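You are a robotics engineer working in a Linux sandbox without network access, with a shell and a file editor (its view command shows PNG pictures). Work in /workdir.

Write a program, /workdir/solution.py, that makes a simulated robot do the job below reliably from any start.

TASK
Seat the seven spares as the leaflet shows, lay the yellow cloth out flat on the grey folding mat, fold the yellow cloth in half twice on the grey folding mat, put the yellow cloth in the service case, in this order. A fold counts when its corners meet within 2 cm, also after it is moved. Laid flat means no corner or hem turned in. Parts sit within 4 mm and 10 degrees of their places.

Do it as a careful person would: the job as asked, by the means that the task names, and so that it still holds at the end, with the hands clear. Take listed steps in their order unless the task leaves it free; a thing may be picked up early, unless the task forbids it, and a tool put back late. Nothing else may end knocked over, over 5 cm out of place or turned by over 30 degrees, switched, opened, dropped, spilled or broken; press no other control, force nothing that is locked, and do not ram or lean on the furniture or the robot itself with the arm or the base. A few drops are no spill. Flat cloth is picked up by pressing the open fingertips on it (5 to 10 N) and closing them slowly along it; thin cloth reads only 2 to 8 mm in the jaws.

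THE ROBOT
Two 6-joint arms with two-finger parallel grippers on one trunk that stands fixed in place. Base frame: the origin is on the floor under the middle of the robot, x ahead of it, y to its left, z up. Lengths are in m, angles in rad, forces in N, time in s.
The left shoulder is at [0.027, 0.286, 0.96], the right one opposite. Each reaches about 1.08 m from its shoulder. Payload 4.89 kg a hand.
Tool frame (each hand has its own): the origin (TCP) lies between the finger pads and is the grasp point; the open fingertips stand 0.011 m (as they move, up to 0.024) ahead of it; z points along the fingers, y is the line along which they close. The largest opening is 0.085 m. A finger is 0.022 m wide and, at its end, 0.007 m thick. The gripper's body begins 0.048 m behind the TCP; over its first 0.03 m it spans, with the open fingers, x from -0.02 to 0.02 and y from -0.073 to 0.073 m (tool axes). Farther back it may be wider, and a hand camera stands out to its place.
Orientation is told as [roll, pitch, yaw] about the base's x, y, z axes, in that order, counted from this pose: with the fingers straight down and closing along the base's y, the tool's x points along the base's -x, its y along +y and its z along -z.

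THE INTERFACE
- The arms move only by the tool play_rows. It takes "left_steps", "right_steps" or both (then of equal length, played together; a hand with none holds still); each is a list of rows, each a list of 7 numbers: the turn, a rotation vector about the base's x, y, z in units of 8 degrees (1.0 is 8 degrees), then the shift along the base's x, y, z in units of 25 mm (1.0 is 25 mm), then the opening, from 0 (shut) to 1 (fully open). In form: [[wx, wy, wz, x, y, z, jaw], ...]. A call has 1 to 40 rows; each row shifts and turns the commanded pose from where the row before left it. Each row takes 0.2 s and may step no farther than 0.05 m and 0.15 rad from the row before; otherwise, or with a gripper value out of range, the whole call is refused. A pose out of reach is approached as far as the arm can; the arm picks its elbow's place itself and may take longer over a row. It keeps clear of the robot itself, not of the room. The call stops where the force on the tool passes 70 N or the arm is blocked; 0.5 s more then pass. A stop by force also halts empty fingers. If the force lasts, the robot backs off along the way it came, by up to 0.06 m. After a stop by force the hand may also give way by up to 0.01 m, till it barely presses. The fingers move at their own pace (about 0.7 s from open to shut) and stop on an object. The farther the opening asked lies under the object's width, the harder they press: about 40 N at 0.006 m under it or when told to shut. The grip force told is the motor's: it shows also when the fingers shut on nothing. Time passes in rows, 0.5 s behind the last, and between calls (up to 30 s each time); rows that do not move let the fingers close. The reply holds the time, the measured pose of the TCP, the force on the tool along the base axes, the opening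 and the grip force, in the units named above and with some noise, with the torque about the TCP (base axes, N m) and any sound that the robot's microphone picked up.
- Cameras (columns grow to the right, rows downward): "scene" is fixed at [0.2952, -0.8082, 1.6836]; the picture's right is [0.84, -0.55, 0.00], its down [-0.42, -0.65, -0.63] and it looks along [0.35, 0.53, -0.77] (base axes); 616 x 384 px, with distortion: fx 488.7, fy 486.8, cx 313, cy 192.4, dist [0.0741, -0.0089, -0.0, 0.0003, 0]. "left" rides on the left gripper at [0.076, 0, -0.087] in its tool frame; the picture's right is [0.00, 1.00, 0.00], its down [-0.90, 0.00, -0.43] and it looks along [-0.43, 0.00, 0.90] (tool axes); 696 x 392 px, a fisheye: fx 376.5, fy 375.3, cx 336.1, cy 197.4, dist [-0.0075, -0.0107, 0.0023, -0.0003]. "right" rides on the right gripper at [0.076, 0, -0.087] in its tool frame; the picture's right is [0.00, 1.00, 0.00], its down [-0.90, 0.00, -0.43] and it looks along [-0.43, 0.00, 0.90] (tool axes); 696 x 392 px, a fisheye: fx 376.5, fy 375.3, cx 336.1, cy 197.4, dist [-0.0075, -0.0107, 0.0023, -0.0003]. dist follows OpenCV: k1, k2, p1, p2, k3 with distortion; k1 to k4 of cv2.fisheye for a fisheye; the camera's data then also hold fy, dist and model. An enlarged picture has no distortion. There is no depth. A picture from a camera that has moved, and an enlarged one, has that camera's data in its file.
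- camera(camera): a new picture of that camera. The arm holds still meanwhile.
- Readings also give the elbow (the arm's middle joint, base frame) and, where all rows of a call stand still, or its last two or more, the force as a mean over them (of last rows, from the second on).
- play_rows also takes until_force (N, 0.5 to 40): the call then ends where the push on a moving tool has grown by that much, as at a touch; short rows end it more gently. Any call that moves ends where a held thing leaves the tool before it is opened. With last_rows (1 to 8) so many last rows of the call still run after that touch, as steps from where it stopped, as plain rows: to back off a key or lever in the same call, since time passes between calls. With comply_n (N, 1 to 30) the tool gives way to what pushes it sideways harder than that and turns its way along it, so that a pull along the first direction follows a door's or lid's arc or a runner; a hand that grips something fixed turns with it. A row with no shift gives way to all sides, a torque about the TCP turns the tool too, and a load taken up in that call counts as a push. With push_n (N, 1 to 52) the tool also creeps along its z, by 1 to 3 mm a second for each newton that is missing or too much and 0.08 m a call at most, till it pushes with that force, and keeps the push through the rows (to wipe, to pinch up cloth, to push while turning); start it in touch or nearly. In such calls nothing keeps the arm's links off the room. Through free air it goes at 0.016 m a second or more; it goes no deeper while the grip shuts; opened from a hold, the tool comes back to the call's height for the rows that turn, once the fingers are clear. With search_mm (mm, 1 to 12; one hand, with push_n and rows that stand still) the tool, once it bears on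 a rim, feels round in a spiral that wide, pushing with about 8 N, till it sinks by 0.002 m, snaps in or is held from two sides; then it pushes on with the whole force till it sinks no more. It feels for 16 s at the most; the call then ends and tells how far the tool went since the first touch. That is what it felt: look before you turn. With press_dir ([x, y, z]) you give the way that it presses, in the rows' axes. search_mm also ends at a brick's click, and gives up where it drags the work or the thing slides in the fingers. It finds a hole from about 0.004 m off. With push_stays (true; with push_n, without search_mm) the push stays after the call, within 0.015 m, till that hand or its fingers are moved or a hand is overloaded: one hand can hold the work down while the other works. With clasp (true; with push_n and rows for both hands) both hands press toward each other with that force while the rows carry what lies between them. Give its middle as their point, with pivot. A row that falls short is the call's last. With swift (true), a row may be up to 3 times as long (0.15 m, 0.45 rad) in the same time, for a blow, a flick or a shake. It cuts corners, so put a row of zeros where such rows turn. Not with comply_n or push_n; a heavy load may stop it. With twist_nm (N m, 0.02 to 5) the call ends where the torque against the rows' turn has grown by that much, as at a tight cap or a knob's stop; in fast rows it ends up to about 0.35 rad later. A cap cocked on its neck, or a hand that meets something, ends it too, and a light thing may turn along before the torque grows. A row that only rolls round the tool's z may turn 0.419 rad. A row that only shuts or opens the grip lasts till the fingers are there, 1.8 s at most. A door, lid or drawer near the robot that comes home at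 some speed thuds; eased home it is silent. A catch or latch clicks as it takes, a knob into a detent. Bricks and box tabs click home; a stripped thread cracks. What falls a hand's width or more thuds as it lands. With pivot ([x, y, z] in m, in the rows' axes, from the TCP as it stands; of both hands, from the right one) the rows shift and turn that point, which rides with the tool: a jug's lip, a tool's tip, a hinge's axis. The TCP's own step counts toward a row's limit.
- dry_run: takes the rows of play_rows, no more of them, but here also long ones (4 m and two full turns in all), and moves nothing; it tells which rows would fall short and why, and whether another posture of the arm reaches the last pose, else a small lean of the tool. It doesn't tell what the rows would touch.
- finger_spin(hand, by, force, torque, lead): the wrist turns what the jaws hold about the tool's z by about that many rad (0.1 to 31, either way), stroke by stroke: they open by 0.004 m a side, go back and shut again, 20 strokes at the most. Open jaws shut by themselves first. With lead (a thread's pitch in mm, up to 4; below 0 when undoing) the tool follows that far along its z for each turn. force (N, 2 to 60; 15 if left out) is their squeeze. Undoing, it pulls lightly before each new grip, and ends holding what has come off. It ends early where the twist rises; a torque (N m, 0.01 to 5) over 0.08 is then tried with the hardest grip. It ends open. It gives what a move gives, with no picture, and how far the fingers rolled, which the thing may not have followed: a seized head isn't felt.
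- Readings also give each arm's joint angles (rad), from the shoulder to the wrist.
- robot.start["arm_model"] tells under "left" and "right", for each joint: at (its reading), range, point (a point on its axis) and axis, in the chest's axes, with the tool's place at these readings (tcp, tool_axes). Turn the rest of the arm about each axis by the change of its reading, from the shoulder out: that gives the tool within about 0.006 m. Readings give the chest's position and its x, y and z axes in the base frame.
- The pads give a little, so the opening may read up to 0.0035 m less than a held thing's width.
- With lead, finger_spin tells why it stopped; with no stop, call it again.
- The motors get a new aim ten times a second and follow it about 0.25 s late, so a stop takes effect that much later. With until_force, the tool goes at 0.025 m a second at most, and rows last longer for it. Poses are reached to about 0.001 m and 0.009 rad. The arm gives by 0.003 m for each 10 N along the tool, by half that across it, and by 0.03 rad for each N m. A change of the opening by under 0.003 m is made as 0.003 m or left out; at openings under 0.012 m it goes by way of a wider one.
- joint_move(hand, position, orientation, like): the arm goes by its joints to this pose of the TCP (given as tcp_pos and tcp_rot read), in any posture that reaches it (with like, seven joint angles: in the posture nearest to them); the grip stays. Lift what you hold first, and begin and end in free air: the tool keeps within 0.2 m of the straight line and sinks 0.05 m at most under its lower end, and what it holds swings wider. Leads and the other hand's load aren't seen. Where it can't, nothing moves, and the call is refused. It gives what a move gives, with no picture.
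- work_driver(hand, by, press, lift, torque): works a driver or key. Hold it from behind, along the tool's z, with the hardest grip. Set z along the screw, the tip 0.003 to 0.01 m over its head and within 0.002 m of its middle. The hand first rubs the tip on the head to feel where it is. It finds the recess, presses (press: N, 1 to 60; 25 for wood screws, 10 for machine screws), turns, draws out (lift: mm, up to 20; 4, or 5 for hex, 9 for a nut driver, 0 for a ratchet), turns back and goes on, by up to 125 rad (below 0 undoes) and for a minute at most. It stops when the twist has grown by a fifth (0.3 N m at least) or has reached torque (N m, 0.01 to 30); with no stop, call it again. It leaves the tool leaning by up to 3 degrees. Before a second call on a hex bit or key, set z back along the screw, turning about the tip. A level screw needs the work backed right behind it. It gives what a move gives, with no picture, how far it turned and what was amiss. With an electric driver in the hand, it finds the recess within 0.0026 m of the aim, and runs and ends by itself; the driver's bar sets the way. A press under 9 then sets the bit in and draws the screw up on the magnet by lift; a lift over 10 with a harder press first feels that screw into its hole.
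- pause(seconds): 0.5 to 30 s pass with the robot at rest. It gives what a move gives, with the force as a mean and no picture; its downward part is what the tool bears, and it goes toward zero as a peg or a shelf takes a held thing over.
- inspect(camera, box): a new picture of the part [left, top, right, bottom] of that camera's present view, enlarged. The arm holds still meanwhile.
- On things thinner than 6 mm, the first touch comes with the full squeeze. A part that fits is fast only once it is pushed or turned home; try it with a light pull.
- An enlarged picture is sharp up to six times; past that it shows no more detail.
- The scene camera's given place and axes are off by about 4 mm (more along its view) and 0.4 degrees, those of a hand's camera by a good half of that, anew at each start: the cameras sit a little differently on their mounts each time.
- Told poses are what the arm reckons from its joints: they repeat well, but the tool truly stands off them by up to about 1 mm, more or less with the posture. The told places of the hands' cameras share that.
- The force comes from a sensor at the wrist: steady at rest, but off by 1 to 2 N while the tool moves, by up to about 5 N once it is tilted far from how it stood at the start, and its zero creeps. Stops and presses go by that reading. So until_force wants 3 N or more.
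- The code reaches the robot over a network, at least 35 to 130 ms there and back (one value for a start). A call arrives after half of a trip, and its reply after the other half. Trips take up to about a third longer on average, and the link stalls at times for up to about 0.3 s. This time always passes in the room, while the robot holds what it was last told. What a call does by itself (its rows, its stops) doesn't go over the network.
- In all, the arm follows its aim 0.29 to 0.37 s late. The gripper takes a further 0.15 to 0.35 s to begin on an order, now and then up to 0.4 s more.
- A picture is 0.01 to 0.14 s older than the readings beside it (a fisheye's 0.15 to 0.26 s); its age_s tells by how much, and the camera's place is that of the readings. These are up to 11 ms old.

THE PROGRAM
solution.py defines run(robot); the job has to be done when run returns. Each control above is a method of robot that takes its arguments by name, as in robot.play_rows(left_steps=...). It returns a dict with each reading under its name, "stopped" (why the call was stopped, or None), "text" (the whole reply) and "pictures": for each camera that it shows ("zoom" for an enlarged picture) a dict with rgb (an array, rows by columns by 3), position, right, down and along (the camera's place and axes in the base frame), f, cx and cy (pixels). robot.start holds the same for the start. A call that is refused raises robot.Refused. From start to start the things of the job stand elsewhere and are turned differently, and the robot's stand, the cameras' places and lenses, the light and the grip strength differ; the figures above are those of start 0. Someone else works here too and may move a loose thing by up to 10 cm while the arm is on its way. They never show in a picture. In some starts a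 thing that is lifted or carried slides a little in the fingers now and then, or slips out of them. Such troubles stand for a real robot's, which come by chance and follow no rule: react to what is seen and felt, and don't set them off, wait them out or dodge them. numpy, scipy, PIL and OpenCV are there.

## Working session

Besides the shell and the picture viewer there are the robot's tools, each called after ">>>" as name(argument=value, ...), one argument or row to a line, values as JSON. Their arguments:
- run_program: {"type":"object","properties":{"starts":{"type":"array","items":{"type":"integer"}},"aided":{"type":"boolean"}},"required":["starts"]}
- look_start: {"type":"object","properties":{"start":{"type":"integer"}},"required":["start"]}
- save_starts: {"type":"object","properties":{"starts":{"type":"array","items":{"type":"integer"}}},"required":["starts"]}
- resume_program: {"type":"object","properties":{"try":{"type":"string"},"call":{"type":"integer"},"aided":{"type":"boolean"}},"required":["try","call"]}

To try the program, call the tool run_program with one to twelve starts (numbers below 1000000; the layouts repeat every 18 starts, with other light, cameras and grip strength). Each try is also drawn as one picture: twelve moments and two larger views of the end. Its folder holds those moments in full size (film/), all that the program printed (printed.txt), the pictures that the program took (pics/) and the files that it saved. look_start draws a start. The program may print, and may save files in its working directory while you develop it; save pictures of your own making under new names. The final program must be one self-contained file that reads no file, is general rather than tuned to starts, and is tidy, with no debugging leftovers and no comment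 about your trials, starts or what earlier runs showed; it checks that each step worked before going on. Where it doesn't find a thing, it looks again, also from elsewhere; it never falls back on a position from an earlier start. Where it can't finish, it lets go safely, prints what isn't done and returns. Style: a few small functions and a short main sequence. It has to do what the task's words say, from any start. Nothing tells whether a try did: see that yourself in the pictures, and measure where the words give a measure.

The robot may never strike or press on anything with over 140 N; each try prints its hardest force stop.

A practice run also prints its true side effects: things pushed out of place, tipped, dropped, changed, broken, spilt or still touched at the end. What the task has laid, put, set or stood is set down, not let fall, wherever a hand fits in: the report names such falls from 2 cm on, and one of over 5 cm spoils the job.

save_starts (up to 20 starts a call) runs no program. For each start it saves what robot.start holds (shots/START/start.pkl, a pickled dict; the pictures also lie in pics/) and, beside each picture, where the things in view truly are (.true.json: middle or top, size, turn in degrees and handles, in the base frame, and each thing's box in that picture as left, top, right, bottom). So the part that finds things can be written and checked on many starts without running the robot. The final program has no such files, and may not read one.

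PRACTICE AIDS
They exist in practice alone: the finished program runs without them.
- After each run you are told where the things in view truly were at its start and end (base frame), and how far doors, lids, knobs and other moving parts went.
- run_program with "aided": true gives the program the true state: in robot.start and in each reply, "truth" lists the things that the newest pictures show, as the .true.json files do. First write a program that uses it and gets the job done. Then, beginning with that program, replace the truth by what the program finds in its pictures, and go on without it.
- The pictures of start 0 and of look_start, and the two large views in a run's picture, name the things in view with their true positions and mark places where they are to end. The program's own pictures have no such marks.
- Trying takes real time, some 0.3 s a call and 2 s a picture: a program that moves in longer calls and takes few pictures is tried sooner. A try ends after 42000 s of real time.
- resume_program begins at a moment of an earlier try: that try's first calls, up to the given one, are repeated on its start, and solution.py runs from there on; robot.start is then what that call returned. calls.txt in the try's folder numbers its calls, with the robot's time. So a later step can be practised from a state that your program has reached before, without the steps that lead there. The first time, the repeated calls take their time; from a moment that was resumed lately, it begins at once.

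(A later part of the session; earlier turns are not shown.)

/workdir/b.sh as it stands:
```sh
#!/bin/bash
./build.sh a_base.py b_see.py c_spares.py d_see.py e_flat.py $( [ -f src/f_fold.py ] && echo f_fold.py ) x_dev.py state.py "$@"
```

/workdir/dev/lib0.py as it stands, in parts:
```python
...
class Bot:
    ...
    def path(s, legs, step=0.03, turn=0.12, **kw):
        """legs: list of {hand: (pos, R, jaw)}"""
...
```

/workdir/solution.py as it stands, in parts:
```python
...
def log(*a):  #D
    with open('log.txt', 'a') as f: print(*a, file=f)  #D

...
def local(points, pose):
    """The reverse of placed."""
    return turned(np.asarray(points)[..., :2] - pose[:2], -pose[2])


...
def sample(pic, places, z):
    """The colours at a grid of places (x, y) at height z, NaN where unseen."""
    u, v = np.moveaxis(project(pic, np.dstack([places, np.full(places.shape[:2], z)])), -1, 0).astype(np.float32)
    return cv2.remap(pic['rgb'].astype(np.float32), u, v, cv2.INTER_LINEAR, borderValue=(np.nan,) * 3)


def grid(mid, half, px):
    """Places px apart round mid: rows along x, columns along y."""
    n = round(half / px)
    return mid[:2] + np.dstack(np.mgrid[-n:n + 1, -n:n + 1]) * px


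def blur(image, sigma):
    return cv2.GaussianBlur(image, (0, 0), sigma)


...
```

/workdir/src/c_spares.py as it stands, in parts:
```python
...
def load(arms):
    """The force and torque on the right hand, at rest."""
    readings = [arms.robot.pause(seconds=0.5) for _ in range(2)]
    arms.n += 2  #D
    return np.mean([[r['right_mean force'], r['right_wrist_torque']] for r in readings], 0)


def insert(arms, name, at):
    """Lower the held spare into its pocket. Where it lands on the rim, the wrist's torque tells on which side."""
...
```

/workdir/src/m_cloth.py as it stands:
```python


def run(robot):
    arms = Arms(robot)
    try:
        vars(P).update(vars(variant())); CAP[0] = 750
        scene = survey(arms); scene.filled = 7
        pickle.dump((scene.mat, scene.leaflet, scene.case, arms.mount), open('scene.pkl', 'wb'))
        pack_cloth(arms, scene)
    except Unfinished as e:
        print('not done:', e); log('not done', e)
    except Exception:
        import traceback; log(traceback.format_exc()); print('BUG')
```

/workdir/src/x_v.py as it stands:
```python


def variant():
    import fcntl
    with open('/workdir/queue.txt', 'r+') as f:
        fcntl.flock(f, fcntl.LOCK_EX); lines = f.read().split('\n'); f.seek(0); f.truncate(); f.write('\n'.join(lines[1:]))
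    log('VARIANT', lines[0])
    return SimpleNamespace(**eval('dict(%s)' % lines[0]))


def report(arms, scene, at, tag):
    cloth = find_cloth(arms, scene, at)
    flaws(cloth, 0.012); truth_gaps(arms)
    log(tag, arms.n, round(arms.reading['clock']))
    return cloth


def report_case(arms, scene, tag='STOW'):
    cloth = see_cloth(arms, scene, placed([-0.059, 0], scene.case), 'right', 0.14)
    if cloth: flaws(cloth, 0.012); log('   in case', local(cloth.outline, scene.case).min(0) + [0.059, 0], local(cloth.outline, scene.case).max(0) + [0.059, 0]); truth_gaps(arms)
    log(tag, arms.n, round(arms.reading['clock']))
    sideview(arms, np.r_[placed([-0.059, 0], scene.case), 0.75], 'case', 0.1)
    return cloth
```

View /tmp/a.png

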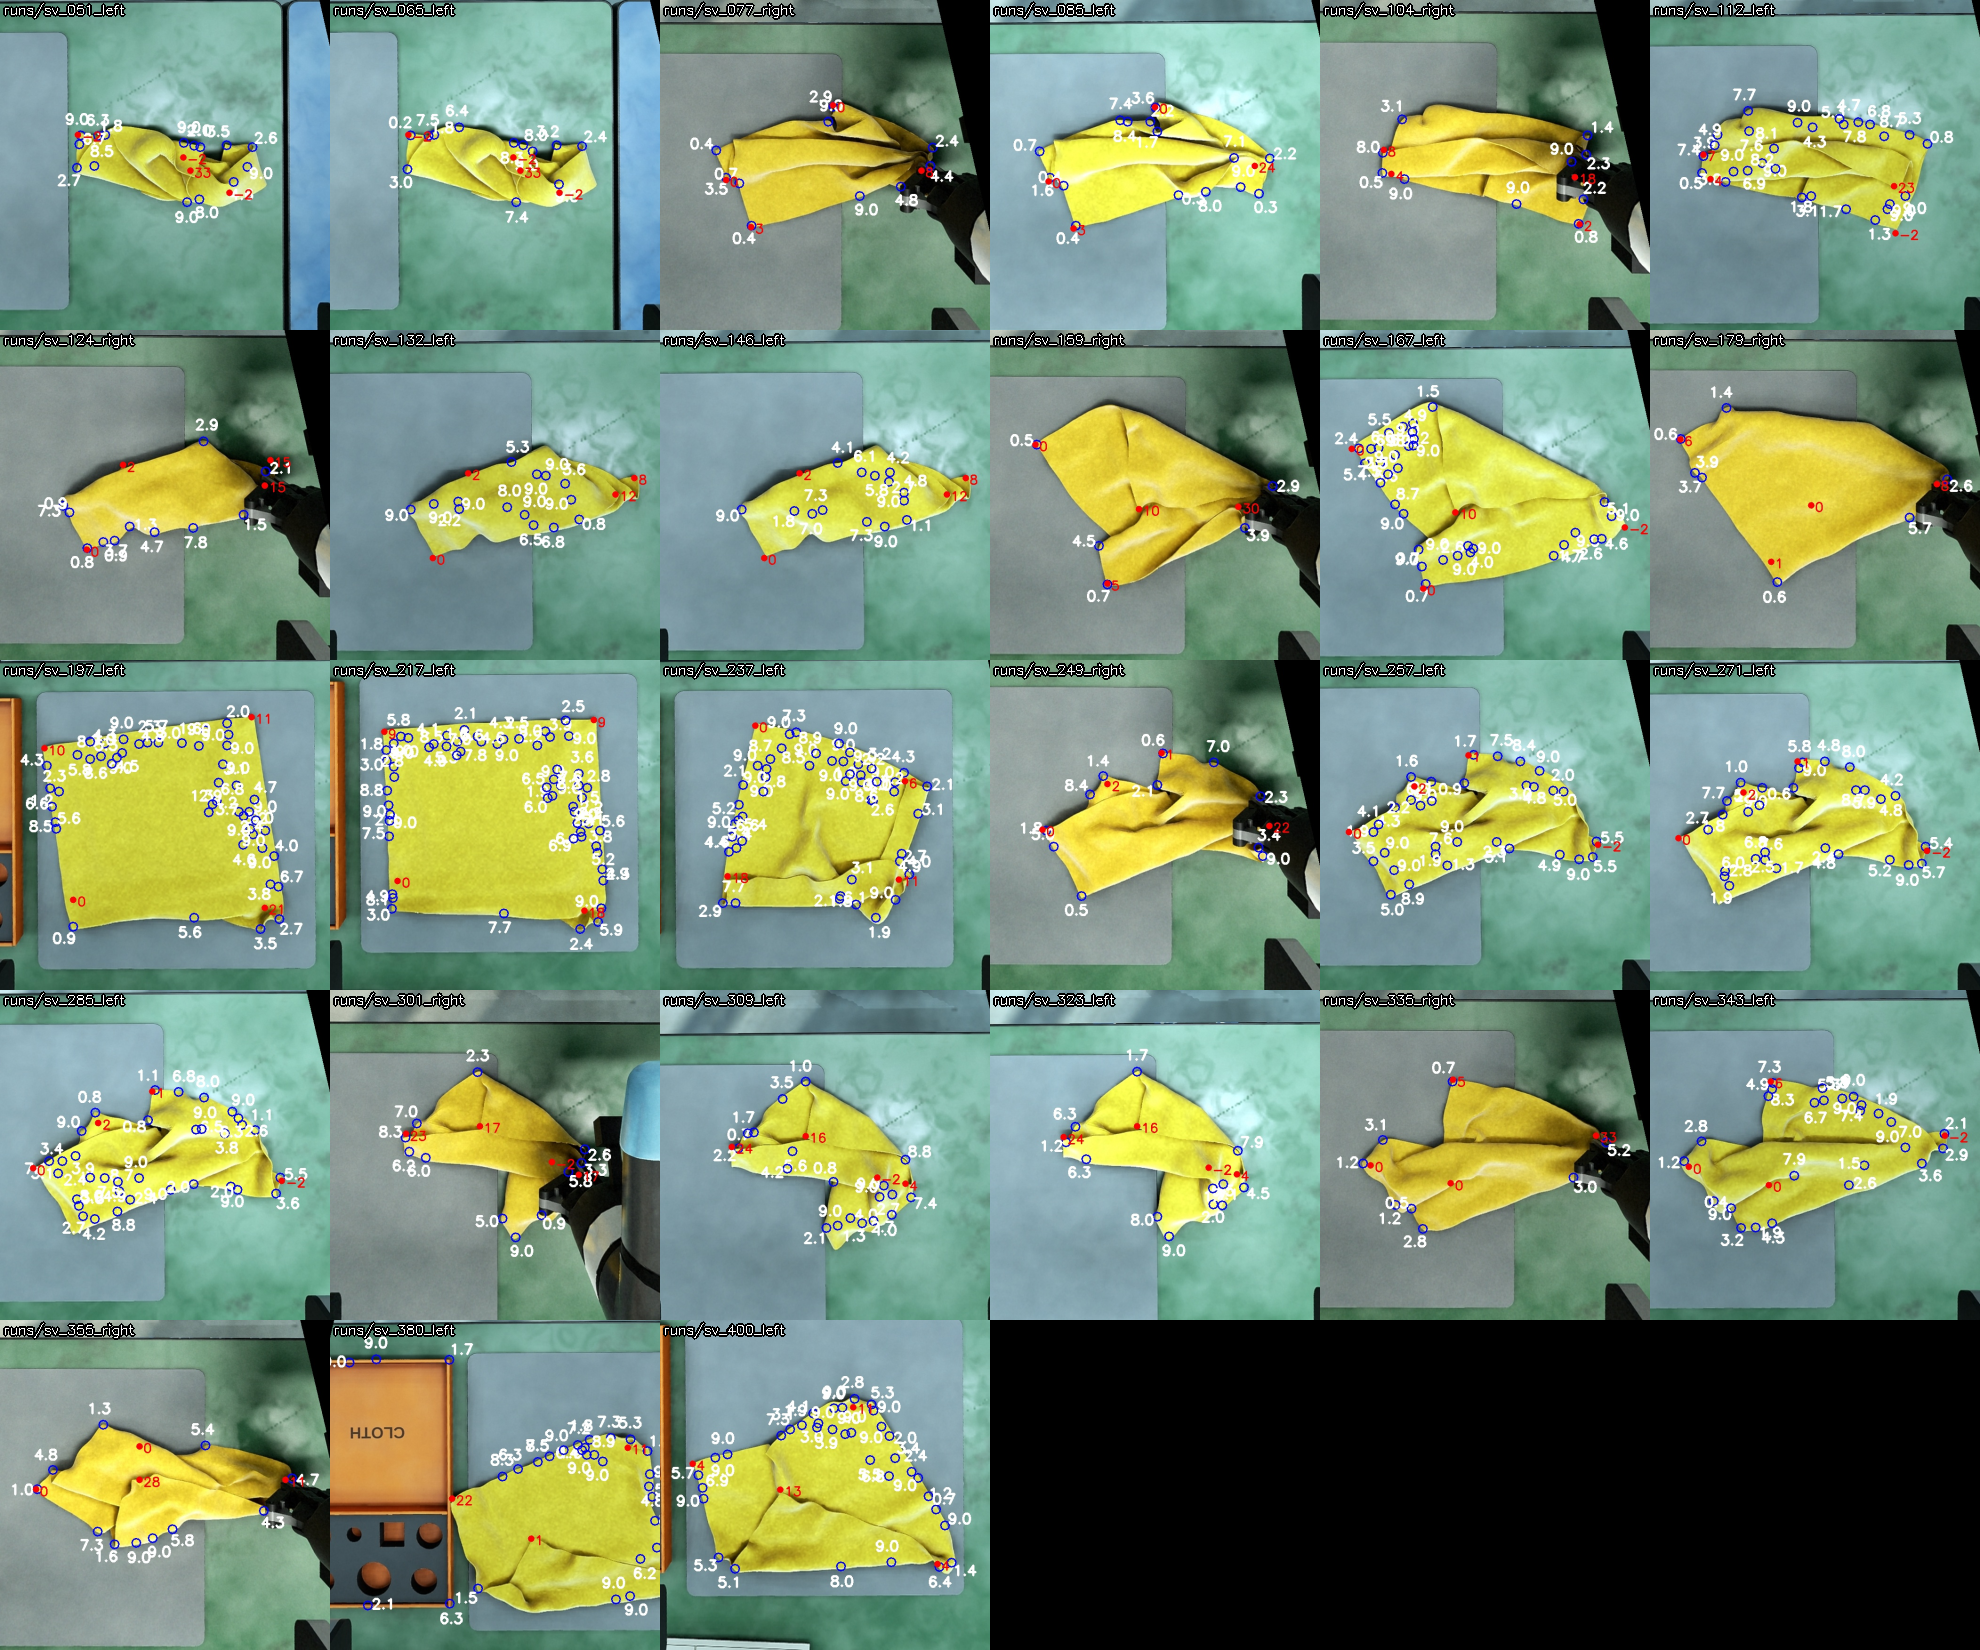

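```bash
cd /workdir && ./b.sh x_v.py m_cloth.py && cat > dev/cast.py <<'E'
import sys,glob,pickle,re
sys.path.insert(0,'.')
import numpy as np, cv2
from solution import *
seen=set()
rows=[]
for r in sorted(glob.glob('runs/*_start*'), key=lambda r:-int(r.split('/')[1].split('_')[0])):
    s=int(r.split('start')[1])
    try: mat=pickle.load(open(r+'/scene.pkl','rb'))[0]
    except Exception: continue
    for hand in 'left','right':
        if (s,hand) in seen: continue
        fs=sorted(glob.glob(r+'/sv_*_%s.pkl'%hand))
        if not fs: continue
        seen.add((s,hand))
        pic,tr,mid=pickle.load(open(fs[min(1,len(fs)-1)],'rb'))
        pl=grid(np.array(mat[:2])+[0,0.08],0.3,0.002); im=blur(sample(pic,pl,0.744),0.7)
        R,G,B=np.moveaxis(np.log(im+12),-1,0); a,b=R-G,B-G
        ok=~np.isnan(a)
        onmat=(abs(local(pl,np.array(mat))).max(-1)<0.17)&ok
        ye=ok&(b<-0.6)&(a>-0.2)&(pl[...,1]>mat[1]-0.17)
        ye=cv2.erode(np.uint8(ye),np.ones((5,5)))>0
        gr=onmat&(cv2.dilate(np.uint8(ye),np.ones((11,11)))==0)
        tb=ok&(abs(pl[...,0]-mat[0])<0.19)&(pl[...,1]>mat[1]+0.19)&(cv2.dilate(np.uint8(ye),np.ones((11,11)))==0)
        f=lambda m:(np.median(a[m]),np.median(b[m]),np.median(G[m])) if m.any() else (np.nan,)*3
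        rows.append((s,hand,*f(gr),*f(ye),np.percentile(a[ye],2) if ye.any() else np.nan,np.percentile(b[ye],98) if ye.any() else np.nan,*f(tb)))
rows.sort(key=lambda r:r[2])
print(len(rows))
for r in rows[:14]+rows[len(rows)//2:len(rows)//2+4]+rows[-10:]: print('%3d %-5s mat %.2f %.2f %.2f | cloth %.2f %.2f %.2f amin %.2f bmax %.2f | table %.2f %.2f %.2f'%r)
A=np.array([r[2:] for r in rows]); print(np.nanmean(A,0),np.nanstd(A,0)); print('cloth-mat',np.nanmean(A[:,3:5]-A[:,:2],0),np.nanstd(A[:,3:5]-A[:,:2],0)); print(np.nanmin(A,0),np.nanmax(A,0))
E
python3 dev/cast.py; grep -n "paint(\|'green'\|'orange'\|'amber'\|'brown'\|'pale'\|'grey'\|'dark'\|'white'\|'black'\|'blue'\|'red'" src/c_spares.py | cut -c1-200; sed -n 1,140p src/c_spares.py
```

```text
1720 solution.py
196
144 left  mat -0.19 0.06 5.20 | cloth 0.01 -1.12 5.41 amin -0.03 bmax -0.82 | table -0.33 -0.09 5.26
148 right mat -0.15 0.05 4.77 | cloth 0.11 -1.20 5.19 amin 0.06 bmax -0.70 | table -0.33 -0.13 4.76
110 right mat -0.15 0.04 5.12 | cloth nan nan nan amin nan bmax nan | table nan nan nan
110 left  mat -0.15 0.01 5.00 | cloth 0.07 -1.18 5.37 amin 0.05 bmax -0.74 | table -0.31 -0.16 5.16
 98 left  mat -0.14 0.04 4.94 | cloth 0.08 -1.20 5.22 amin 0.06 bmax -0.96 | table -0.34 -0.14 5.00
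 44 left  mat -0.14 0.03 4.79 | cloth 0.10 -1.26 5.25 amin 0.06 bmax -0.89 | table -0.34 -0.16 4.90
148 left  mat -0.14 0.06 4.65 | cloth 0.14 -1.27 5.04 amin 0.08 bmax -0.83 | table -0.31 -0.12 4.82
 71 left  mat -0.14 0.04 4.90 | cloth 0.07 -1.11 5.28 amin 0.05 bmax -0.73 | table -0.28 -0.11 5.09
109 right mat -0.14 0.05 5.00 | cloth 0.10 -1.17 5.36 amin 0.07 bmax -0.76 | table -0.35 -0.15 4.92
 95 right mat -0.14 0.06 4.64 | cloth 0.13 -1.28 4.97 amin 0.07 bmax -0.85 | table -0.31 -0.11 4.63
 67 left  mat -0.13 0.07 5.05 | cloth 0.05 -1.10 5.39 amin 0.04 bmax -1.04 | table -0.30 -0.08 5.20
  0 right mat -0.13 0.02 4.88 | cloth 0.12 -1.23 5.22 amin 0.08 bmax -0.88 | table -0.32 -0.16 4.78
  0 left  mat -0.13 0.03 4.75 | cloth 0.13 -1.27 5.14 amin 0.09 bmax -0.94 | table -0.31 -0.15 4.90
 49 left  mat -0.13 0.05 4.61 | cloth 0.13 -1.24 5.09 amin 0.09 bmax -0.82 | table -0.31 -0.14 4.82
 43 right mat -0.06 0.03 5.02 | cloth 0.12 -1.10 5.33 amin 0.10 bmax -0.72 | table -0.23 -0.14 4.98
132 right mat -0.06 -0.02 5.02 | cloth 0.13 -1.19 5.30 amin 0.10 bmax -0.75 | table -0.23 -0.20 4.97
 43 left  mat -0.06 0.00 4.92 | cloth 0.12 -1.17 5.21 amin 0.11 bmax -0.93 | table -0.23 -0.16 5.01
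 80 right mat -0.06 -0.03 4.74 | cloth 0.15 -1.31 5.14 amin 0.10 bmax -0.76 | table -0.26 -0.22 4.66
  4 right mat -0.01 -0.06 4.95 | cloth 0.19 -1.24 5.26 amin 0.16 bmax -0.81 | table -0.16 -0.23 4.91
 94 right mat -0.00 -0.06 4.82 | cloth 0.19 -1.33 5.19 amin 0.14 bmax -0.79 | table -0.16 -0.24 4.82
108 left  mat -0.00 -0.08 5.03 | cloth 0.11 -1.33 5.47 amin 0.03 bmax -1.02 | table -0.19 -0.27 5.17
  2 left  mat -0.00 -0.06 4.87 | cloth 0.19 -1.30 5.33 amin 0.14 bmax -0.96 | table -0.17 -0.23 5.07
111 left  mat 0.00 -0.09 5.10 | cloth 0.14 -1.23 5.41 amin 0.09 bmax -0.77 | table -0.12 -0.22 5.27
111 right mat 0.00 -0.10 5.08 | cloth 0.14 -1.21 5.37 amin 0.11 bmax -0.77 | table -0.16 -0.28 5.06
107 right mat 0.01 -0.06 5.08 | cloth 0.17 -1.26 5.30 amin 0.12 bmax -0.81 | table -0.15 -0.23 5.10
160 right mat 0.01 -0.10 4.91 | cloth 0.22 -1.33 5.23 amin 0.17 bmax -0.78 | table -0.17 -0.28 4.89
 46 right mat 0.01 -0.02 4.94 | cloth 0.18 -1.24 5.34 amin 0.15 bmax -1.00 | table -0.19 -0.21 4.92
 59 right mat 0.03 -0.09 4.93 | cloth nan nan nan amin nan bmax nan | table nan nan nan
[-0.0641 -0.0145  4.9336  0.1307 -1.2309  5.2828  0.0959 -0.856  -0.2377 -0.19    4.9873] [0.0386 0.0422 0.1551 0.0391 0.0796 0.1199 0.035  0.1035 0.0459 0.0452 0.1827]
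cloth-mat [ 0.1956 -1.2166] [0.0371 0.0677]
[-0.1883 -0.1113  4.5154  0.0002 -1.4228  4.9323 -0.0312 -1.1985 -0.3489 -0.2847  4.4271] [ 0.0319  0.0759  5.2894  0.2283 -1.0695  5.5852  0.1826 -0.6906 -0.1173 -0.0843  5.4498]
10:BANDS = {'filter': [(0, 8, 12, 'black'), (8, 41, 11.5, 'amber'), (41, 49, 12, 'black')],
11:         'grease': [(0, 34, 19.7, 'white'), (34, 45, 20, 'black')],
12:         'oil': [(0, 20, 15, 'white'), (20, 46, 15, 'red'), (46, 55, 13, 'white'), (61, 70, 8.4, 'red')],
13:         'shock': [(0, 28, 8, 'black'), (33, 45, 8, 'black'), (55, 61, 6, 'white')],
14:         'relay': [(0, 7, 14, 'black'), (7, 44, 13.5, 'orange')],
15:         'cup': [(0, 26, 13.5, 'blue'), (26, 38, 8.3, 'brown')]}
17:    ('filter', 'upright'): [(45, circle(12), 'edge', 2), (49, circle(7), 'dark', 1), (25, circle(9), 'green', -1),
18:                            (49, circle(17), 'dark', -0.4), (49, circle(4), 'pale', -1)],
19:    ('grease', 'upright'): [(40, circle(20), 'edge', 1.5), (45, circle(16), 'grey', 1), (45, circle(4), 'pale', 0.5),
20:                            (20, circle(16), 'green', -1), (45, circle(16), 'pale', -0.7)],
21:    ('oil', 'upright'): [(48, circle(15), 'edge', 1), (67, circle(8.4), 'edge', 1), (70, circle(6), 'red', 1),
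22:                         (53, circle(12.5), 'pale', 0.6), (20, circle(11), 'green', -1)],
23:    ('shock', 'upright'): [(58, circle(6), 'edge', 2), (61, circle(3.5), 'pale', 1), (61, circle(9), 'pale', -0.7),
24:                           (20, circle(5), 'green', -1), (20, circle(6), 'brown', -1), (20, circle(6), 'blue', -1)],
25:    ('relay', 'upright'): [(43, box(13.4, 13.4), 'edge', 2), (44, box(10, 10), 'orange', 1),
26:                           (22, circle(10), 'green', -1), (30, circle(28), 'orange', -0.4)],
27:    ('cup', 'upright'): [(19, circle(14), 'edge', 1), (43, circle(4.3), 'edge', 0.5), (19, circle(12), 'blue', 1.2),
28:                         (37, circle(5), 'blue', -0.6), (37, circle(5), 'green', -1)],
29:    ('grease', 'inverted'): [(42, circle(19.7), 'edge', 2), (45, circle(15), 'pale', 1), (45, circle(5), 'dark', -1)],
30:    ('relay', 'inverted'): [(42, box(14, 14), 'edge', 2), (44, box(10, 10), 'dark', 1), (44, box(18, 18), 'dark', -1)]}
47:LOOKS['cup', 'lying'][0] = (14, stroke((-19, -14), (-19, 14)), 'blue', 1)
48:LOOKS['cup', 'lying'] += [(14, box(17, 18, -8), 'blue', -1)]
49:LOOKS['grease', 'lying'] += [(38, box(3, 14, 17), 'white', -1), (38, box(14, 12, -6), 'white', 1)]
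55:CASE = [(22, box(152, 96), 'edge', 2), (10, box(70, 70, -59), 'orange', 1),
56:        (19, stroke((94, -80), (94, 80)), 'dark', 1), (0, box(175, 119), 'orange', -1)]
57:MAT = [(2, box(178, 178), 'edge', 1), (2, box(165, 165), 'grey', 1), (2, box(165, 165), 'green', -0.5),
58:       (0, box(190, 190), 'green', 0.5)]
59:BRINK = [(0, stroke((0, -150), (0, 150)), 'edge', 1), (0, stroke((5, -150), (5, 150)), 'green', 1),
60:         (0, stroke((-5, -150), (-5, 150)), 'green', -1)]
61:LEAFLET = [(0, stroke((0, -210), (0, 210)), 'edge', 1), (10, stroke((4, -205), (4, 205)), 'pale', 1),
62:           (0, stroke((-12, -200), (-12, 200)), 'pale', -0.7), (0, stroke((-12, -200), (-12, 200)), 'green', 0.5),
63:           *[(10, stroke((4, y - 8), (4, y + 8)), 'pale', 0.2 if abs(y) < 210 else -0.3) for y in (-220, -200, 200, 220)]]
159:    on_table = match(pics, [(0, circle(30), 'green', 1)], mid, half, px)[0] > 0.3


# ---------------------------------------------------------------- finding the mat, the case and the spares

# Per spare, in m: radius, height, width between the pads, height of the fingertips over its foot.
SPARES = {'filter': (0.012, 0.049, 0.024, 0.027), 'grease': (0.020, 0.045, 0.040, 0.024),
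          'oil': (0.015, 0.085, 0.030, 0.030), 'shock': (0.010, 0.061, 0.016, 0.034),
          'relay': (0.019, 0.044, 0.028, 0.024), 'cup': (0.015, 0.043, 0.014, 0.026)}
# Its bands from foot to top, in mm: from, to, radius, colour.
BANDS = {'filter': [(0, 8, 12, 'black'), (8, 41, 11.5, 'amber'), (41, 49, 12, 'black')],
         'grease': [(0, 34, 19.7, 'white'), (34, 45, 20, 'black')],
         'oil': [(0, 20, 15, 'white'), (20, 46, 15, 'red'), (46, 55, 13, 'white'), (61, 70, 8.4, 'red')],
         'shock': [(0, 28, 8, 'black'), (33, 45, 8, 'black'), (55, 61, 6, 'white')],
         'relay': [(0, 7, 14, 'black'), (7, 44, 13.5, 'orange')],
         'cup': [(0, 26, 13.5, 'blue'), (26, 38, 8.3, 'brown')]}
LOOKS = {
    ('filter', 'upright'): [(45, circle(12), 'edge', 2), (49, circle(7), 'dark', 1), (25, circle(9), 'green', -1),
                            (49, circle(17), 'dark', -0.4), (49, circle(4), 'pale', -1)],
    ('grease', 'upright'): [(40, circle(20), 'edge', 1.5), (45, circle(16), 'grey', 1), (45, circle(4), 'pale', 0.5),
                            (20, circle(16), 'green', -1), (45, circle(16), 'pale', -0.7)],
    ('oil', 'upright'): [(48, circle(15), 'edge', 1), (67, circle(8.4), 'edge', 1), (70, circle(6), 'red', 1),
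                         (53, circle(12.5), 'pale', 0.6), (20, circle(11), 'green', -1)],
    ('shock', 'upright'): [(58, circle(6), 'edge', 2), (61, circle(3.5), 'pale', 1), (61, circle(9), 'pale', -0.7),
                           (20, circle(5), 'green', -1), (20, circle(6), 'brown', -1), (20, circle(6), 'blue', -1)],
    ('relay', 'upright'): [(43, box(13.4, 13.4), 'edge', 2), (44, box(10, 10), 'orange', 1),
                           (22, circle(10), 'green', -1), (30, circle(28), 'orange', -0.4)],
    ('cup', 'upright'): [(19, circle(14), 'edge', 1), (43, circle(4.3), 'edge', 0.5), (19, circle(12), 'blue', 1.2),
                         (37, circle(5), 'blue', -0.6), (37, circle(5), 'green', -1)],
    ('grease', 'inverted'): [(42, circle(19.7), 'edge', 2), (45, circle(15), 'pale', 1), (45, circle(5), 'dark', -1)],
    ('relay', 'inverted'): [(42, box(14, 14), 'edge', 2), (44, box(10, 10), 'dark', 1), (44, box(18, 18), 'dark', -1)]}


def lying_looks(name):
    """Marks of a spare on its side, about its middle, with its top toward +x."""
    axis, middle = max(band[2] for band in BANDS[name]), SPARES[name][1] * 500
    marks = []
    for a, b, r, colour in BANDS[name]:
        a, b, top = a - middle, b - middle, axis + 0.95 * r
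        sides = [np.vstack([stroke((a, y), (b, y)) for y in (-out, out)]) for out in (r, r + 5)]
        ends = np.vstack([stroke((x, -0.6 * r), (x, 0.6 * r)) for x in (a, b)])
        marks += [(top if name == 'relay' else axis, sides[0], 'edge', (b - a) / 25), (top, ends, 'edge', 0.7),
                  (top, box(0.35 * (b - a), 0.55 * r, (a + b) / 2), colour, 1), (axis, sides[1], colour, -0.4)]
    return marks


LOOKS.update({(name, 'lying'): lying_looks(name) for name in SPARES})
LOOKS['cup', 'lying'][0] = (14, stroke((-19, -14), (-19, 14)), 'blue', 1)
LOOKS['cup', 'lying'] += [(14, box(17, 18, -8), 'blue', -1)]
LOOKS['grease', 'lying'] += [(38, box(3, 14, 17), 'white', -1), (38, box(14, 12, -6), 'white', 1)]
# The leaflet's order, with each pocket's place on the case (mm) and its outline.
POCKETS = [('filter', (122.5, -62), circle(13.4)), ('grease', (119.5, 0), circle(21.4)),
           ('oil', (122.5, 62), circle(16.4)), ('shock', (64.5, -24), circle(9.4)),
           ('relay', (64.5, 23), box(15.4, 15.4)), ('cup', (66.5, -69), circle(16.4)), ('cup', (66.5, 69), circle(16.4))]
FOAM = [(19, shape + np.r_[spot, 0, 0] / 1000, 'rim', 1) for _, spot, shape in POCKETS]
CASE = [(22, box(152, 96), 'edge', 2), (10, box(70, 70, -59), 'orange', 1),
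        (19, stroke((94, -80), (94, 80)), 'dark', 1), (0, box(175, 119), 'orange', -1)]
MAT = [(2, box(178, 178), 'edge', 1), (2, box(165, 165), 'grey', 1), (2, box(165, 165), 'green', -0.5),
       (0, box(190, 190), 'green', 0.5)]
BRINK = [(0, stroke((0, -150), (0, 150)), 'edge', 1), (0, stroke((5, -150), (5, 150)), 'green', 1),
         (0, stroke((-5, -150), (-5, 150)), 'green', -1)]
LEAFLET = [(0, stroke((0, -210), (0, 210)), 'edge', 1), (10, stroke((4, -205), (4, 205)), 'pale', 1),
           (0, stroke((-12, -200), (-12, 200)), 'pale', -0.7), (0, stroke((-12, -200), (-12, 200)), 'green', 0.5),
           *[(10, stroke((4, y - 8), (4, y + 8)), 'pale', 0.2 if abs(y) < 210 else -0.3) for y in (-220, -200, 200, 220)]]
MAT_TOP, CASE_FLOOR, FOAM_TOP = TABLE + 0.002, TABLE + 0.004, TABLE + 0.019
Spare = namedtuple('Spare', 'name pose state floor sure', defaults=('upright', TABLE, True))


def search(arms, hand, marks, name, near=None):
    """Find a large thing from high up, from elsewhere if the first view does not show it."""
    side = 1 if hand == 'left' else -1
    for x, y in (0.42, 0.25), (0.6, 0.2), (0.5, 0.45), (0.55, 0.02):
        arms.go(hand, dict(p=[x, side * y, TABLE + 0.46], yaw=0))
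        mid, reach = (np.array([x + 0.2, side * y]), 0.45) if near is None else (near, 0.2)
        score, pose = locate([arms.look(hand)], marks, mid, reach, 0.003, range(-30, 31, 3))
        log('   search', name, score, pose)  #D
        if score > 0.6:
            return pose
    raise Unfinished(f'the {name} was not found')


def find_mat(arms):
    """Find the mat and the table's front edge, and calibrate the left camera on the mat's corners."""
    mat = search(arms, 'left', MAT, 'folding mat')
    pics = [arms.view('left', np.r_[mat[:2], MAT_TOP], 0.27, height, yaw, back=0.06)
            for height, yaw in ((0.36, 0), (0.36, 90), (0.22, 90), (0.22, -90), (0.36, -90))]
    _, mat = locate(pics, MAT[:1], mat, 0.015, 0.001, mat[2] + np.arange(-3, 3.1, 0.5))
    corners = [((2, np.vstack([stroke((-15 * a, 0), (-70 * a, 0)), stroke((0, -15 * b), (0, -70 * b))]), 'edge', 1),
                0.1775 * np.array([a, b])) for a in (1, -1) for b in (1, -1)]
    arms.mount['left'], mat = calibrate(pics, corners, mat, 0.0004)
    log('   mat', mat, [t['top'] for t in arms.thing('mat')])  #D
    score, brink = locate([trued(pic, arms.mount['left']) for pic in pics], BRINK, mat[:2] - [0.24, 0], 0.06, 0.001)
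    log('   brink', score, brink, brink[0] - mat[0])  #D
    if score < 0.4:
        raise Unfinished("the table's edge was not found")
    return mat, brink[0]


def pocket(k, case):
    return np.r_[placed(np.divide(POCKETS[k][1], 1000), case), case[2]]


def foam_view(arms, case, height=0.17, yaw=0):
    return arms.view('right', np.r_[placed([0.094, 0], case), FOAM_TOP], 0.12, height, yaw, back=0)


def sight_case(pic, case, filled=0):
    """The case's pose from its rim and empty pockets, or None if they are not about where they were."""
    marks = FOAM[filled:] + [(24, box(152, 96), 'edge', 1)]
    score, rough = locate([pic], marks, case, 0.03, 0.0008, case[2] + np.arange(-6, 6.1, 1))
    _, pose = locate([pic], marks, rough, 0.003, 0.00025, rough[2] + np.arange(-1.2, 1.3, 0.2))
    log('   case', round(score, 2), pose)  #D
    return pose if score > 0.4 else None


def find_case(arms, filled=0, case=None):
    """The case's pose; it is searched for if it is not where it last stood."""
    for yaw in 0, -90, 90, 0:
        rough = search(arms, 'right', CASE, 'service case') if case is None else case
        pic = foam_view(arms, rough, yaw=yaw) if FOAM[filled:] else arms.view('right', np.r_[rough[:2], FOAM_TOP], 0.2, 0.32, yaw)
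        case = sight_case(pic, rough, filled)
        if case is not None:
            return case
    raise Unfinished('the pockets of the case were not found')


def calibrate_on_case(arms, case):
    pics = [foam_view(arms, case, height, yaw) for height, yaw in ((0.14, 0), (0.14, -90), (0.28, -90), (0.28, 90), (0.14, 90))]
    landmarks = [((19, shape, 'rim', 1), np.divide(spot, 1000)) for _, spot, shape in POCKETS]
    arms.mount['right'], case = calibrate(pics, landmarks, case, 0.0002)
    return case


def floor_at(places, scene):
    """The height of what a spare would lie on."""
    x, y = np.moveaxis(local(places, scene.case), -1, 0)
    in_case, on_mat = (abs(x) < 0.152) & (abs(y) < 0.096), abs(local(places, scene.mat)).max(-1) < 0.178
    return np.select([in_case & (x > 0.035), in_case, on_mat], [FOAM_TOP, CASE_FLOOR, MAT_TOP], TABLE)


def off_limits(places, scene):
```

```bash
cd /workdir && sed -n 140,466p src/c_spares.py
```

```text
def off_limits(places, scene):
    """Where no loose spare can be: the leaflet, which has pictures of them, and the pockets already filled."""
    x, y = np.moveaxis(local(places, scene.leaflet), -1, 0)
    filled = [norm(places - pocket(k, scene.case)[:2]) < 0.012 for k in range(scene.filled)]
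    return np.any([(x > -0.008) & (abs(y) < 0.228 + np.clip(x, 0, 0.06)), *filled], 0)


def turns_of(name, state, step):
    return np.arange(0, 360 if state == 'lying' else 90 if name == 'relay' else 1, step)


def spot_spares(arms, scene, mid, names, fallen=False):
    """Likely places of the named spares, best first, from three views round mid; fallen also seeks toppled ones."""
    pics = [arms.view('right', np.r_[mid + [dx, dy], TABLE], 0.27, 0.38, yaw, 5)
            for dx, dy, yaw in ((0.04, 0.05, 55), (-0.04, 0, 0), (0.04, -0.02, -55))]
    pickle.dump((pics, mid, scene.case, names, arms.truth), open('fs_%03d.pkl' % arms.n, 'wb'))  #D
    half, px = (0.27, 0.0015) if fallen else (0.36, 0.0012)
    places = grid(mid, half, px)
    floors = floor_at(places, scene)
    on_table = match(pics, [(0, circle(30), 'green', 1)], mid, half, px)[0] > 0.3
    free = (on_table | fallen & (floors > TABLE)) & ~off_limits(places, scene)
    scores = {name: np.max([match(pics, marks, mid, half, px, turns_of(*kind, 15), floor).max(0) * (abs(floors - floor) < 0.01)
                            for kind, marks in LOOKS.items() if kind[0] == name and (fallen or kind[1] == 'upright')
                            for floor in (TABLE, FOAM_TOP)[:1 + fallen]], 0) for name in set(names)}
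    found, names = [], list(names)
    while names:
        name = max(names, key=lambda name: (scores[name] * free).max())
        best = np.unravel_index((scores[name] * free).argmax(), free.shape)
        log('   spare', name, scores[name][best].round(2), places[best])  #D
        if (scores[name] * free)[best] > (0.3 if fallen else 0.4):
            found.append(Spare(name, np.r_[places[best], 0]))
            free &= norm(places - places[best]) > 0.025
        names.remove(name)
    return found


def filter_heading(pics, pose, floor):
    """Where a lying filter's top points: only at its foot a groove dims the end of the yellow paper."""
    strip = placed(np.dstack(np.meshgrid(np.arange(-0.021, 0.021, 0.0001), np.linspace(-0.003, 0.003, 20))), pose)
    vote = 0
    for pic in pics:
        yellow = np.nan_to_num(sample(pic, strip, floor + 0.0235).mean(0) @ [1, 0, -1])
        paper = yellow[yellow >= 0.3 * np.median(yellow)]
        vote += paper[-10:-2].mean() / paper[-30:-15].mean() - paper[2:10].mean() / paper[15:30].mean()
    log('   filter vote', vote)  #D
    return pose[2] + 180 * (vote < 0)


def examine(arms, scene, name, at):
    """The named spare near a point, exactly, from two close views; None if it is not there."""
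    for _ in range(2):
        pics = [arms.view('right', np.r_[at[:2], TABLE + 0.03], 0.075, 0.17, yaw, back=0) for yaw in (-50, 50)]
        under = float(floor_at(at[:2], scene))
        fits = [(*locate(pics, marks, at, 0.03, 0.001, turns_of(*kind, 10), floor), kind, floor) for kind, marks in LOOKS.items()
                for floor in {under, min(under, CASE_FLOOR) if kind[1] == 'upright' else under}]
        score, pose, kind, floor = max(fits, key=lambda fit: fit[0] + 0.12 * (fit[2][0] == name))
        log('   examine', arms.n, name, pose, floor, ['%s %s %.2f' % (*f[2], f[0]) for f in sorted(fits, key=lambda f: -f[0])[:3]], [((t['centre'][:2] - pose[:2]) * 1000, t['tilt']) for t in arms.thing(name) if norm(t['centre'][:2] - pose[:2]) < 0.04])  #D
        if kind[0] != name or score < 0.4 or off_limits(pose[:2], scene):
            return None
        if norm(pose[:2] - at[:2]) < 0.015 and floor_at(pose[:2], scene) == under:
            break
        at = pose
    turns = pose[2] + np.arange(-7.5, 7.6, 1.5) if len(turns_of(*kind, 10)) > 1 else (0,)
    _, pose = locate(pics, LOOKS[kind], pose, 0.002, 0.00025, turns, floor)
    if kind[1] != 'upright': pickle.dump((pics, name, kind, pose, floor, arms.truth), open('ex_%03d.pkl' % arms.n, 'wb'))  #D
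    if kind == ('filter', 'lying'):
        pose[2] = filter_heading(pics, pose, floor)
    return Spare(name, pose, kind[1], floor, score > 0.55 or floor == TABLE)


def tries_at(at, failures):
    return sum(norm(at[:2] - failure[:2]) < 0.008 for failure in failures)


def find_spare(arms, scene, name, guesses, failures):
    """A spare at a guessed place or wherever it has got to, but not where three attempts have failed."""
    areas = [guess[:2] for guess in guesses[:1]]
    areas += list(placed([[0.03, -0.23], [0.03, 0.1], [0.03, -0.5], [0.28, -0.3], [0.03, 0.4]], scene.case))
    wider = (spare.pose for mid in areas for spare in spot_spares(arms, scene, mid, [name] * 4, fallen=True))
    for at in chain(guesses, wider):
        spare = tries_at(at, failures) < 3 and examine(arms, scene, name, at)
        if spare and tries_at(spare.pose, failures) < 3:
            return spare
    raise Unfinished(f'the {name} was not found')


# ---------------------------------------------------------------- seating the spares

DROP = []  #D
def grip_height(name, floor):
    return floor + SPARES[name][3] + tip_ahead(SPARES[name][2])


def obstacles(scene):
    """Points (x, y, z) on the case's walls, the leaflet and the other spares."""
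    walls = [np.linspace((x, -0.094), (x, 0.094), 40) for x in (-0.15, 0.035, 0.15)]
    walls += [np.linspace((-0.15, y), (0.15, y), 60) for y in (-0.094, 0.094)]
    points = [(*at, TABLE + 0.024) for at in placed(np.vstack(walls), scene.case)]
    points += [(*placed([0.36 * z, y], scene.leaflet), TABLE + z) for z in (0.03, 0.08, 0.14) for y in np.linspace(-0.22, 0.22, 45)]
    seated = [Spare(POCKETS[k][0], pocket(k, scene.case), floor=CASE_FLOOR) for k in range(scene.filled)]
    for name, pose, _, floor, _ in scene.loose + seated:
        radius, height = SPARES[name][:2]
        for r, z in (radius, min(height, 0.024 if name == 'cup' else 0.058)), (0.008, height):
            points += [(*pose[:2] + r * along(a), floor + z) for a in range(0, 360, 20)]
    return np.array(points)


def clearance(at, yaw, opening, tips, scene):
    """The least room round the open hand with its fingertips at height tips, up to 2 cm."""
    points = obstacles(scene)
    points = points[points[:, 2] > tips]
    x, y = abs(local(points, np.r_[at[:2], yaw])).T
    up = points[:, 2] - tips
    out = np.minimum(0.073, opening / 2 + np.interp(up, [0, 0.02, 0.04, 0.06], [0.008, 0.011, 0.026, 0.05]))
    return np.maximum(x - np.interp(up, [0.025, 0.04], [0.012, 0.02]), y - out).min(initial=0.02)


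def best_yaw(spare, gap, scene):
    """The hand's yaw with the most room round a standing spare."""
    _, _, width, tips = SPARES[spare.name]
    yaws = wrap(spare.pose[2], 90) + np.array([-90, 0, 90]) if spare.name == 'relay' else np.arange(-90, 91, 10)
    return max(yaws[abs(yaws) < 105],
               key=lambda yaw: clearance(spare.pose, yaw, width + gap, spare.floor + tips - 0.003, scene) - 2e-5 * abs(yaw))


def holds(arms, name):
    return abs(arms.width('right') - SPARES[name][2]) < 0.0045


def let_go(arms, gap=0.01):
    arms.go('right', dict(w=min(OPEN, arms.width('right') + gap)))
    arms.go('right', dict(by=[0, 0, 0.09]), step=0.02)


def lower(arms, at, z, **goal):
    """Lower the right hand until it feels something; gives how far over z that is."""
    arms.go('right', dict(p=[*at, z - 0.011], **goal), step=0.002, until_force=4)
    return arms.pos('right')[2] - z


def pick(arms, spare, scene):
    """Grip a standing spare, checking on the way down that it is still there; tells whether it is in the hand."""
    name, pose, _, floor, _ = spare
    _, height, width, _ = SPARES[name]
    arms.go('right', dict(p=[*pose[:2], TABLE + 0.15], yaw=best_yaw(spare, 0.018, scene), w=width + 0.018),
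            dict(p=[*pose[:2], floor + min(height, 0.055) + 0.03]), step=0.03)
    pic = arms.look('right', np.r_[pose[:2], floor + 0.04], 0.04)
    still_there, _ = locate([pic], LOOKS[name, 'upright'], pose, 0.004, 0.0004, (pose[2],), floor)
    log('   still %.2f' % still_there)  #D
    if still_there > 0.15 and arms.go('right', dict(p=[*pose[:2], grip_height(name, floor)]), step=0.005, until_force=5):
        arms.go('right', dict(w=width - 0.012))
        arms.say('grip', 'right')  #D
        if holds(arms, name):
            return True
    let_go(arms)
    return False


def carry(arms, to, yaw, scene, radius, below):
    """Carry a spare that ends below under the hand over a point, as low as may be; tells whether it is still held."""
    start, points, width = arms.pos('right')[:2], obstacles(scene), arms.width('right')

    def needed(via):
        path = np.vstack([np.linspace(start, via, 40), np.linspace(via, to, 40)])
        gap = norm(points[:, None, :2] - path).min(1)
        return max([TABLE + 0.024 + below, *points[gap < radius + 0.006, 2] + below,
                    *points[gap < width / 2 + 0.03, 2] + tip_ahead(width)]) + 0.012

    via = min([(start + to) / 2 + r * along(a) for r in (0, 0.04, 0.08) for a in range(90, 271, 45)], key=needed)
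    z = needed(via)
    log('   carry foot %.3f' % (z - below - TABLE), via - (start + to) / 2)  #D
    for goal in dict(p=[*start, z]), dict(p=[*via, z], yaw=yaw), dict(p=[*to, z]):
        if not arms.go('right', goal, step=0.022) and arms.reading['stopped'] or arms.width('right') < arms.jaw['right'] + 0.004:
            arms.say('LOST', 'right')  #D
            return False
        if DROP and scene.filled not in DROP and np.random.default_rng(arms.n + int(start[0] * 1e5)).random() < (0.3 if goal['p'][0] == start[0] else 1):  #D
            DROP.append(scene.filled); arms.go('right', dict(by=[*(to - via) * 0.6 * (arms.n % 3 > 0) * ('yaw' in goal), 0.005], tilt=(25, 10))); arms.go('right', dict(w=0.07)); arms.go('right', dict(by=[0, 0, 0.03], tilt=(0, 0))); return False  #D
    return True


def load(arms):
    """The force and torque on the right hand, at rest."""
    readings = [arms.robot.pause(seconds=0.5) for _ in range(2)]
    arms.n += 2  #D
    return np.mean([[r['right_mean force'], r['right_wrist_torque']] for r in readings], 0)


def insert(arms, name, at):
    """Lower the held spare into its pocket. Where it lands on the rim, the wrist's torque tells on which side."""
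    z = grip_height(name, CASE_FLOOR)
    spots = at + np.array([r * along(a) for r, n in ((0, 1), (0.0017, 6), (0.0034, 12)) for a in np.arange(n) * 360 / n])
    odds = -norm(spots - at) / 0.002
    for _ in range(5):
        spot = spots[odds.argmax()]
        arms.go('right', dict(p=[*spot, z + 0.024]), step=0.015)
        free = load(arms)
        high = lower(arms, spot, z)
        arms.say('down %.1f' % (high * 1000), 'right')  #D
        if high > 0.003 and holds(arms, name):
            arms.move({'right': {}, 'n': 6}, push_n=7, push_stays=True)
            force, torque = load(arms) - free
            contact = (np.array([-torque[1], torque[0]]) - (z - CASE_FLOOR) * force[:2]) / max(force[2], 5)
            arms.say('push %.1f' % ((arms.pos('right')[2] - z) * 1000), 'right'); log('     lever', contact * 1000)  #D
            if name == 'filter' or norm(contact) < 0.004:
                arms.move({'right': {}, 'n': 6}, push_n=25)
                arms.say('firm %.1f' % ((arms.pos('right')[2] - z) * 1000), 'right')  #D
            odds -= 10 * (norm(spots - spot) < 0.001) + (spots - spot) @ contact / (norm(spots - spot) + 0.001) / 0.005
        if not holds(arms, name) or arms.pos('right')[2] - z < 0.0095:
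            return holds(arms, name)
    return False


def press_home(arms, name, at):
    """Press a spare to the floor of its pocket with the shut fingers; tells whether its top ends at the right height."""
    z = CASE_FLOOR + SPARES[name][1] + tip_ahead(0)
    arms.go('right', dict(p=[*at, z + 0.035], w=0), dict(p=[*at, z + 0.016]), step=0.015)
    high = lower(arms, at, z)
    for force in 20, 35, 50:
        arms.say('top %.1f' % (high * 1000), 'right')  #D
        if high > 0.0015:
            arms.move({'right': {}, 'n': 8}, push_n=force)
            arms.go('right', dict(p=[*at, z + high + 0.003]))
            high = lower(arms, at, z)
        else: break  #D
    arms.go('right', dict(by=[0, 0, 0.06]), step=0.02)
    return -0.008 < high < 0.003


def seat(arms, spare, scene):
    """Bring a standing spare into the next pocket; tells whether it sits. If it will not go in, it is put back."""
    name, target = spare.name, pocket(scene.filled, scene.case)
    if norm(spare.pose[:2] - target[:2]) < 0.003 and spare.floor == CASE_FLOOR:
        return press_home(arms, name, target[:2])
    if not pick(arms, spare, scene):
        return False
    home_yaw, yaw = arms.angles('right')[0], best_yaw(Spare(name, target, floor=CASE_FLOOR), 0.01, scene)
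    size = SPARES[name][0], grip_height(name, 0)
    inserted = carry(arms, target[:2], yaw, scene, *size) and insert(arms, name, target[:2])
    if not inserted and holds(arms, name) and carry(arms, spare.pose[:2], home_yaw, scene, *size):
        lower(arms, spare.pose[:2], grip_height(name, spare.floor))
    let_go(arms)
    return inserted and press_home(arms, name, target[:2])


def fetch(arms, spare, scene, bench, tries):
    """Lay a fallen spare along the bench, a free spot of the mat; tells whether the grip found it."""
    name, pose, state, floor, _ = spare
    height, across = SPARES[name][1], max(band[2] for band in BANDS[name]) / 500
    tips = floor + (0.003 if state == 'lying' else height - 0.018)
    grips = [(placed([x * height, 0], pose), 0, across + 0.014) for x in (0, -0.2, 0.2, -0.45, 0.45)]
    if height < 0.07:
        length = height if state == 'lying' else across
        grips[3:3] = [(placed([0, y], pose), 90, length + 0.014) for y in (0, -0.008, 0.008)]
    grips.sort(key=lambda grip: -min(0.002, clearance(grip[0], pose[2] + grip[1], grip[2], tips + 0.003, scene)))
    at, turn, opening = grips[2 * tries]
    arms.go('right', dict(p=[*at, TABLE + 0.15], yaw=wrap(pose[2] + turn + 25, 180) - 25, w=opening), dict(p=[*at, tips + 0.06]))
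    arms.go('right', dict(p=[*at, tips + tip_ahead(opening - 0.02)]), step=0.004, until_force=5)
    z = arms.pos('right')[2] - floor
    arms.go('right', dict(w=0))
    arms.say('fetch', 'right')  #D
    gripped = arms.width('right') > 0.006
    if gripped and carry(arms, bench[:2], bench[2] + turn, scene, height / 2 + norm(at - pose[:2]), z):
        arms.go('right', dict(p=[*bench[:2], MAT_TOP + z + 0.02]), step=0.02)
        lower(arms, bench[:2], MAT_TOP + z)
    let_go(arms, 0.016)
    return gripped


def roll_over(arms, spare, yaw):
    """Turn a spare on the bench by a quarter turn: an inverted one onto its side, a lying one onto its foot."""
    name, pose, state, _, _ = spare
    radius, height, _, _ = SPARES[name]
    if state == 'lying':
        yaw, ahead, before, after = 35 + wrap(pose[2] - 35), 0.034 - height / 2, max(0.026, radius + 0.008), 0.034
    else:
        ahead, before, after = 0.012, 0.036, radius + 0.012
    at = placed([ahead, 0], np.r_[pose[:2], yaw])
    arms.go('right', dict(p=[*at, TABLE + 0.12], yaw=yaw, w=2 * radius + 0.02), dict(tilt=(-50, 0)),
            dict(p=[*at, MAT_TOP + before + 0.04], tilt=(-50, 0)))
    arms.go('right', dict(p=[*at, MAT_TOP + before], tilt=(-50, 0)), step=0.004, until_force=5)
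    arms.go('right', dict(w=0))
    arms.say('roll', 'right')  #D
    arms.go('right', dict(by=[0, 0, 0.025]), dict(p=[*at, MAT_TOP + after + 0.018], tilt=(40, 0)), step=0.015)
    lower(arms, at, MAT_TOP + after, tilt=(40, 0))
    arms.say('rolled', 'right')  #D
    let_go(arms, 0.03)
    arms.go('right', dict(p=[*at, TABLE + 0.15]))


def seat_next(arms, scene):
    """Seat the leaflet's next spare; if it has fallen over, it is first stood up on the mat."""
    names = [name for name, _, _ in POCKETS[scene.filled:]]
    bench = placed([-0.07, -0.055], scene.mat)
    bench = np.r_[bench, heading(bench - ARM_ROOT['right'][:2]) - 95]
    guesses, failures, stale = [], [], all(other.name != names[0] for other in scene.loose)
    for attempt in range(18):
        if stale:
            scene.loose, stale = spot_spares(arms, scene, placed([0.03, -0.23], scene.case), names), False
        spare = find_spare(arms, scene, names[0], guesses + [other.pose for other in scene.loose if other.name == names[0]], failures)
        scene.loose = [other for other in scene.loose if norm(other.pose[:2] - spare.pose[:2]) > 0.02]
        period = 180 if spare.state == 'lying' else 90 if spare.name == 'relay' else 1
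        if spare.state == 'upright':
            sits = seat(arms, spare, scene)
            log('SEAT', scene.filled, spare.name, attempt, sits)  #D
            guesses, stale, scene.filled = [arms.pos('right')], True, scene.filled + sits
            scene.case = find_case(arms, scene.filled, scene.case)
            if sits:
                return
            failures += [spare.pose] * (1 if spare.sure else 2)
            continue
        if norm(spare.pose[:2] - bench[:2]) < 0.04 and abs(wrap(spare.pose[2] - bench[2], period)) < 11:
            roll_over(arms, spare, bench[2])
        elif not fetch(arms, spare, scene, bench, tries_at(spare.pose, failures)):
            failures += [spare.pose] * (1 if spare.sure else 2)
        guesses = [arms.pos('right')]
    raise Unfinished(f'the {names[0]} could not be seated')


def survey(arms):
    """Find the mat, the table's edge, the leaflet and the case, and calibrate both hand cameras on them."""
    arms.move({hand: dict(by=[0, 0, TABLE + 0.46 - arms.pos(hand)[2]]) for hand in HANDS})
    arms.park('right')
    mat, brink = find_mat(arms)
    arms.park('left')
    case = calibrate_on_case(arms, find_case(arms))
    leaflet = search(arms, 'right', LEAFLET, 'leaflet', placed([0.36, 0.03], case))
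    return SimpleNamespace(mat=mat, brink=brink, leaflet=leaflet, case=case, loose=[], filled=0)
```

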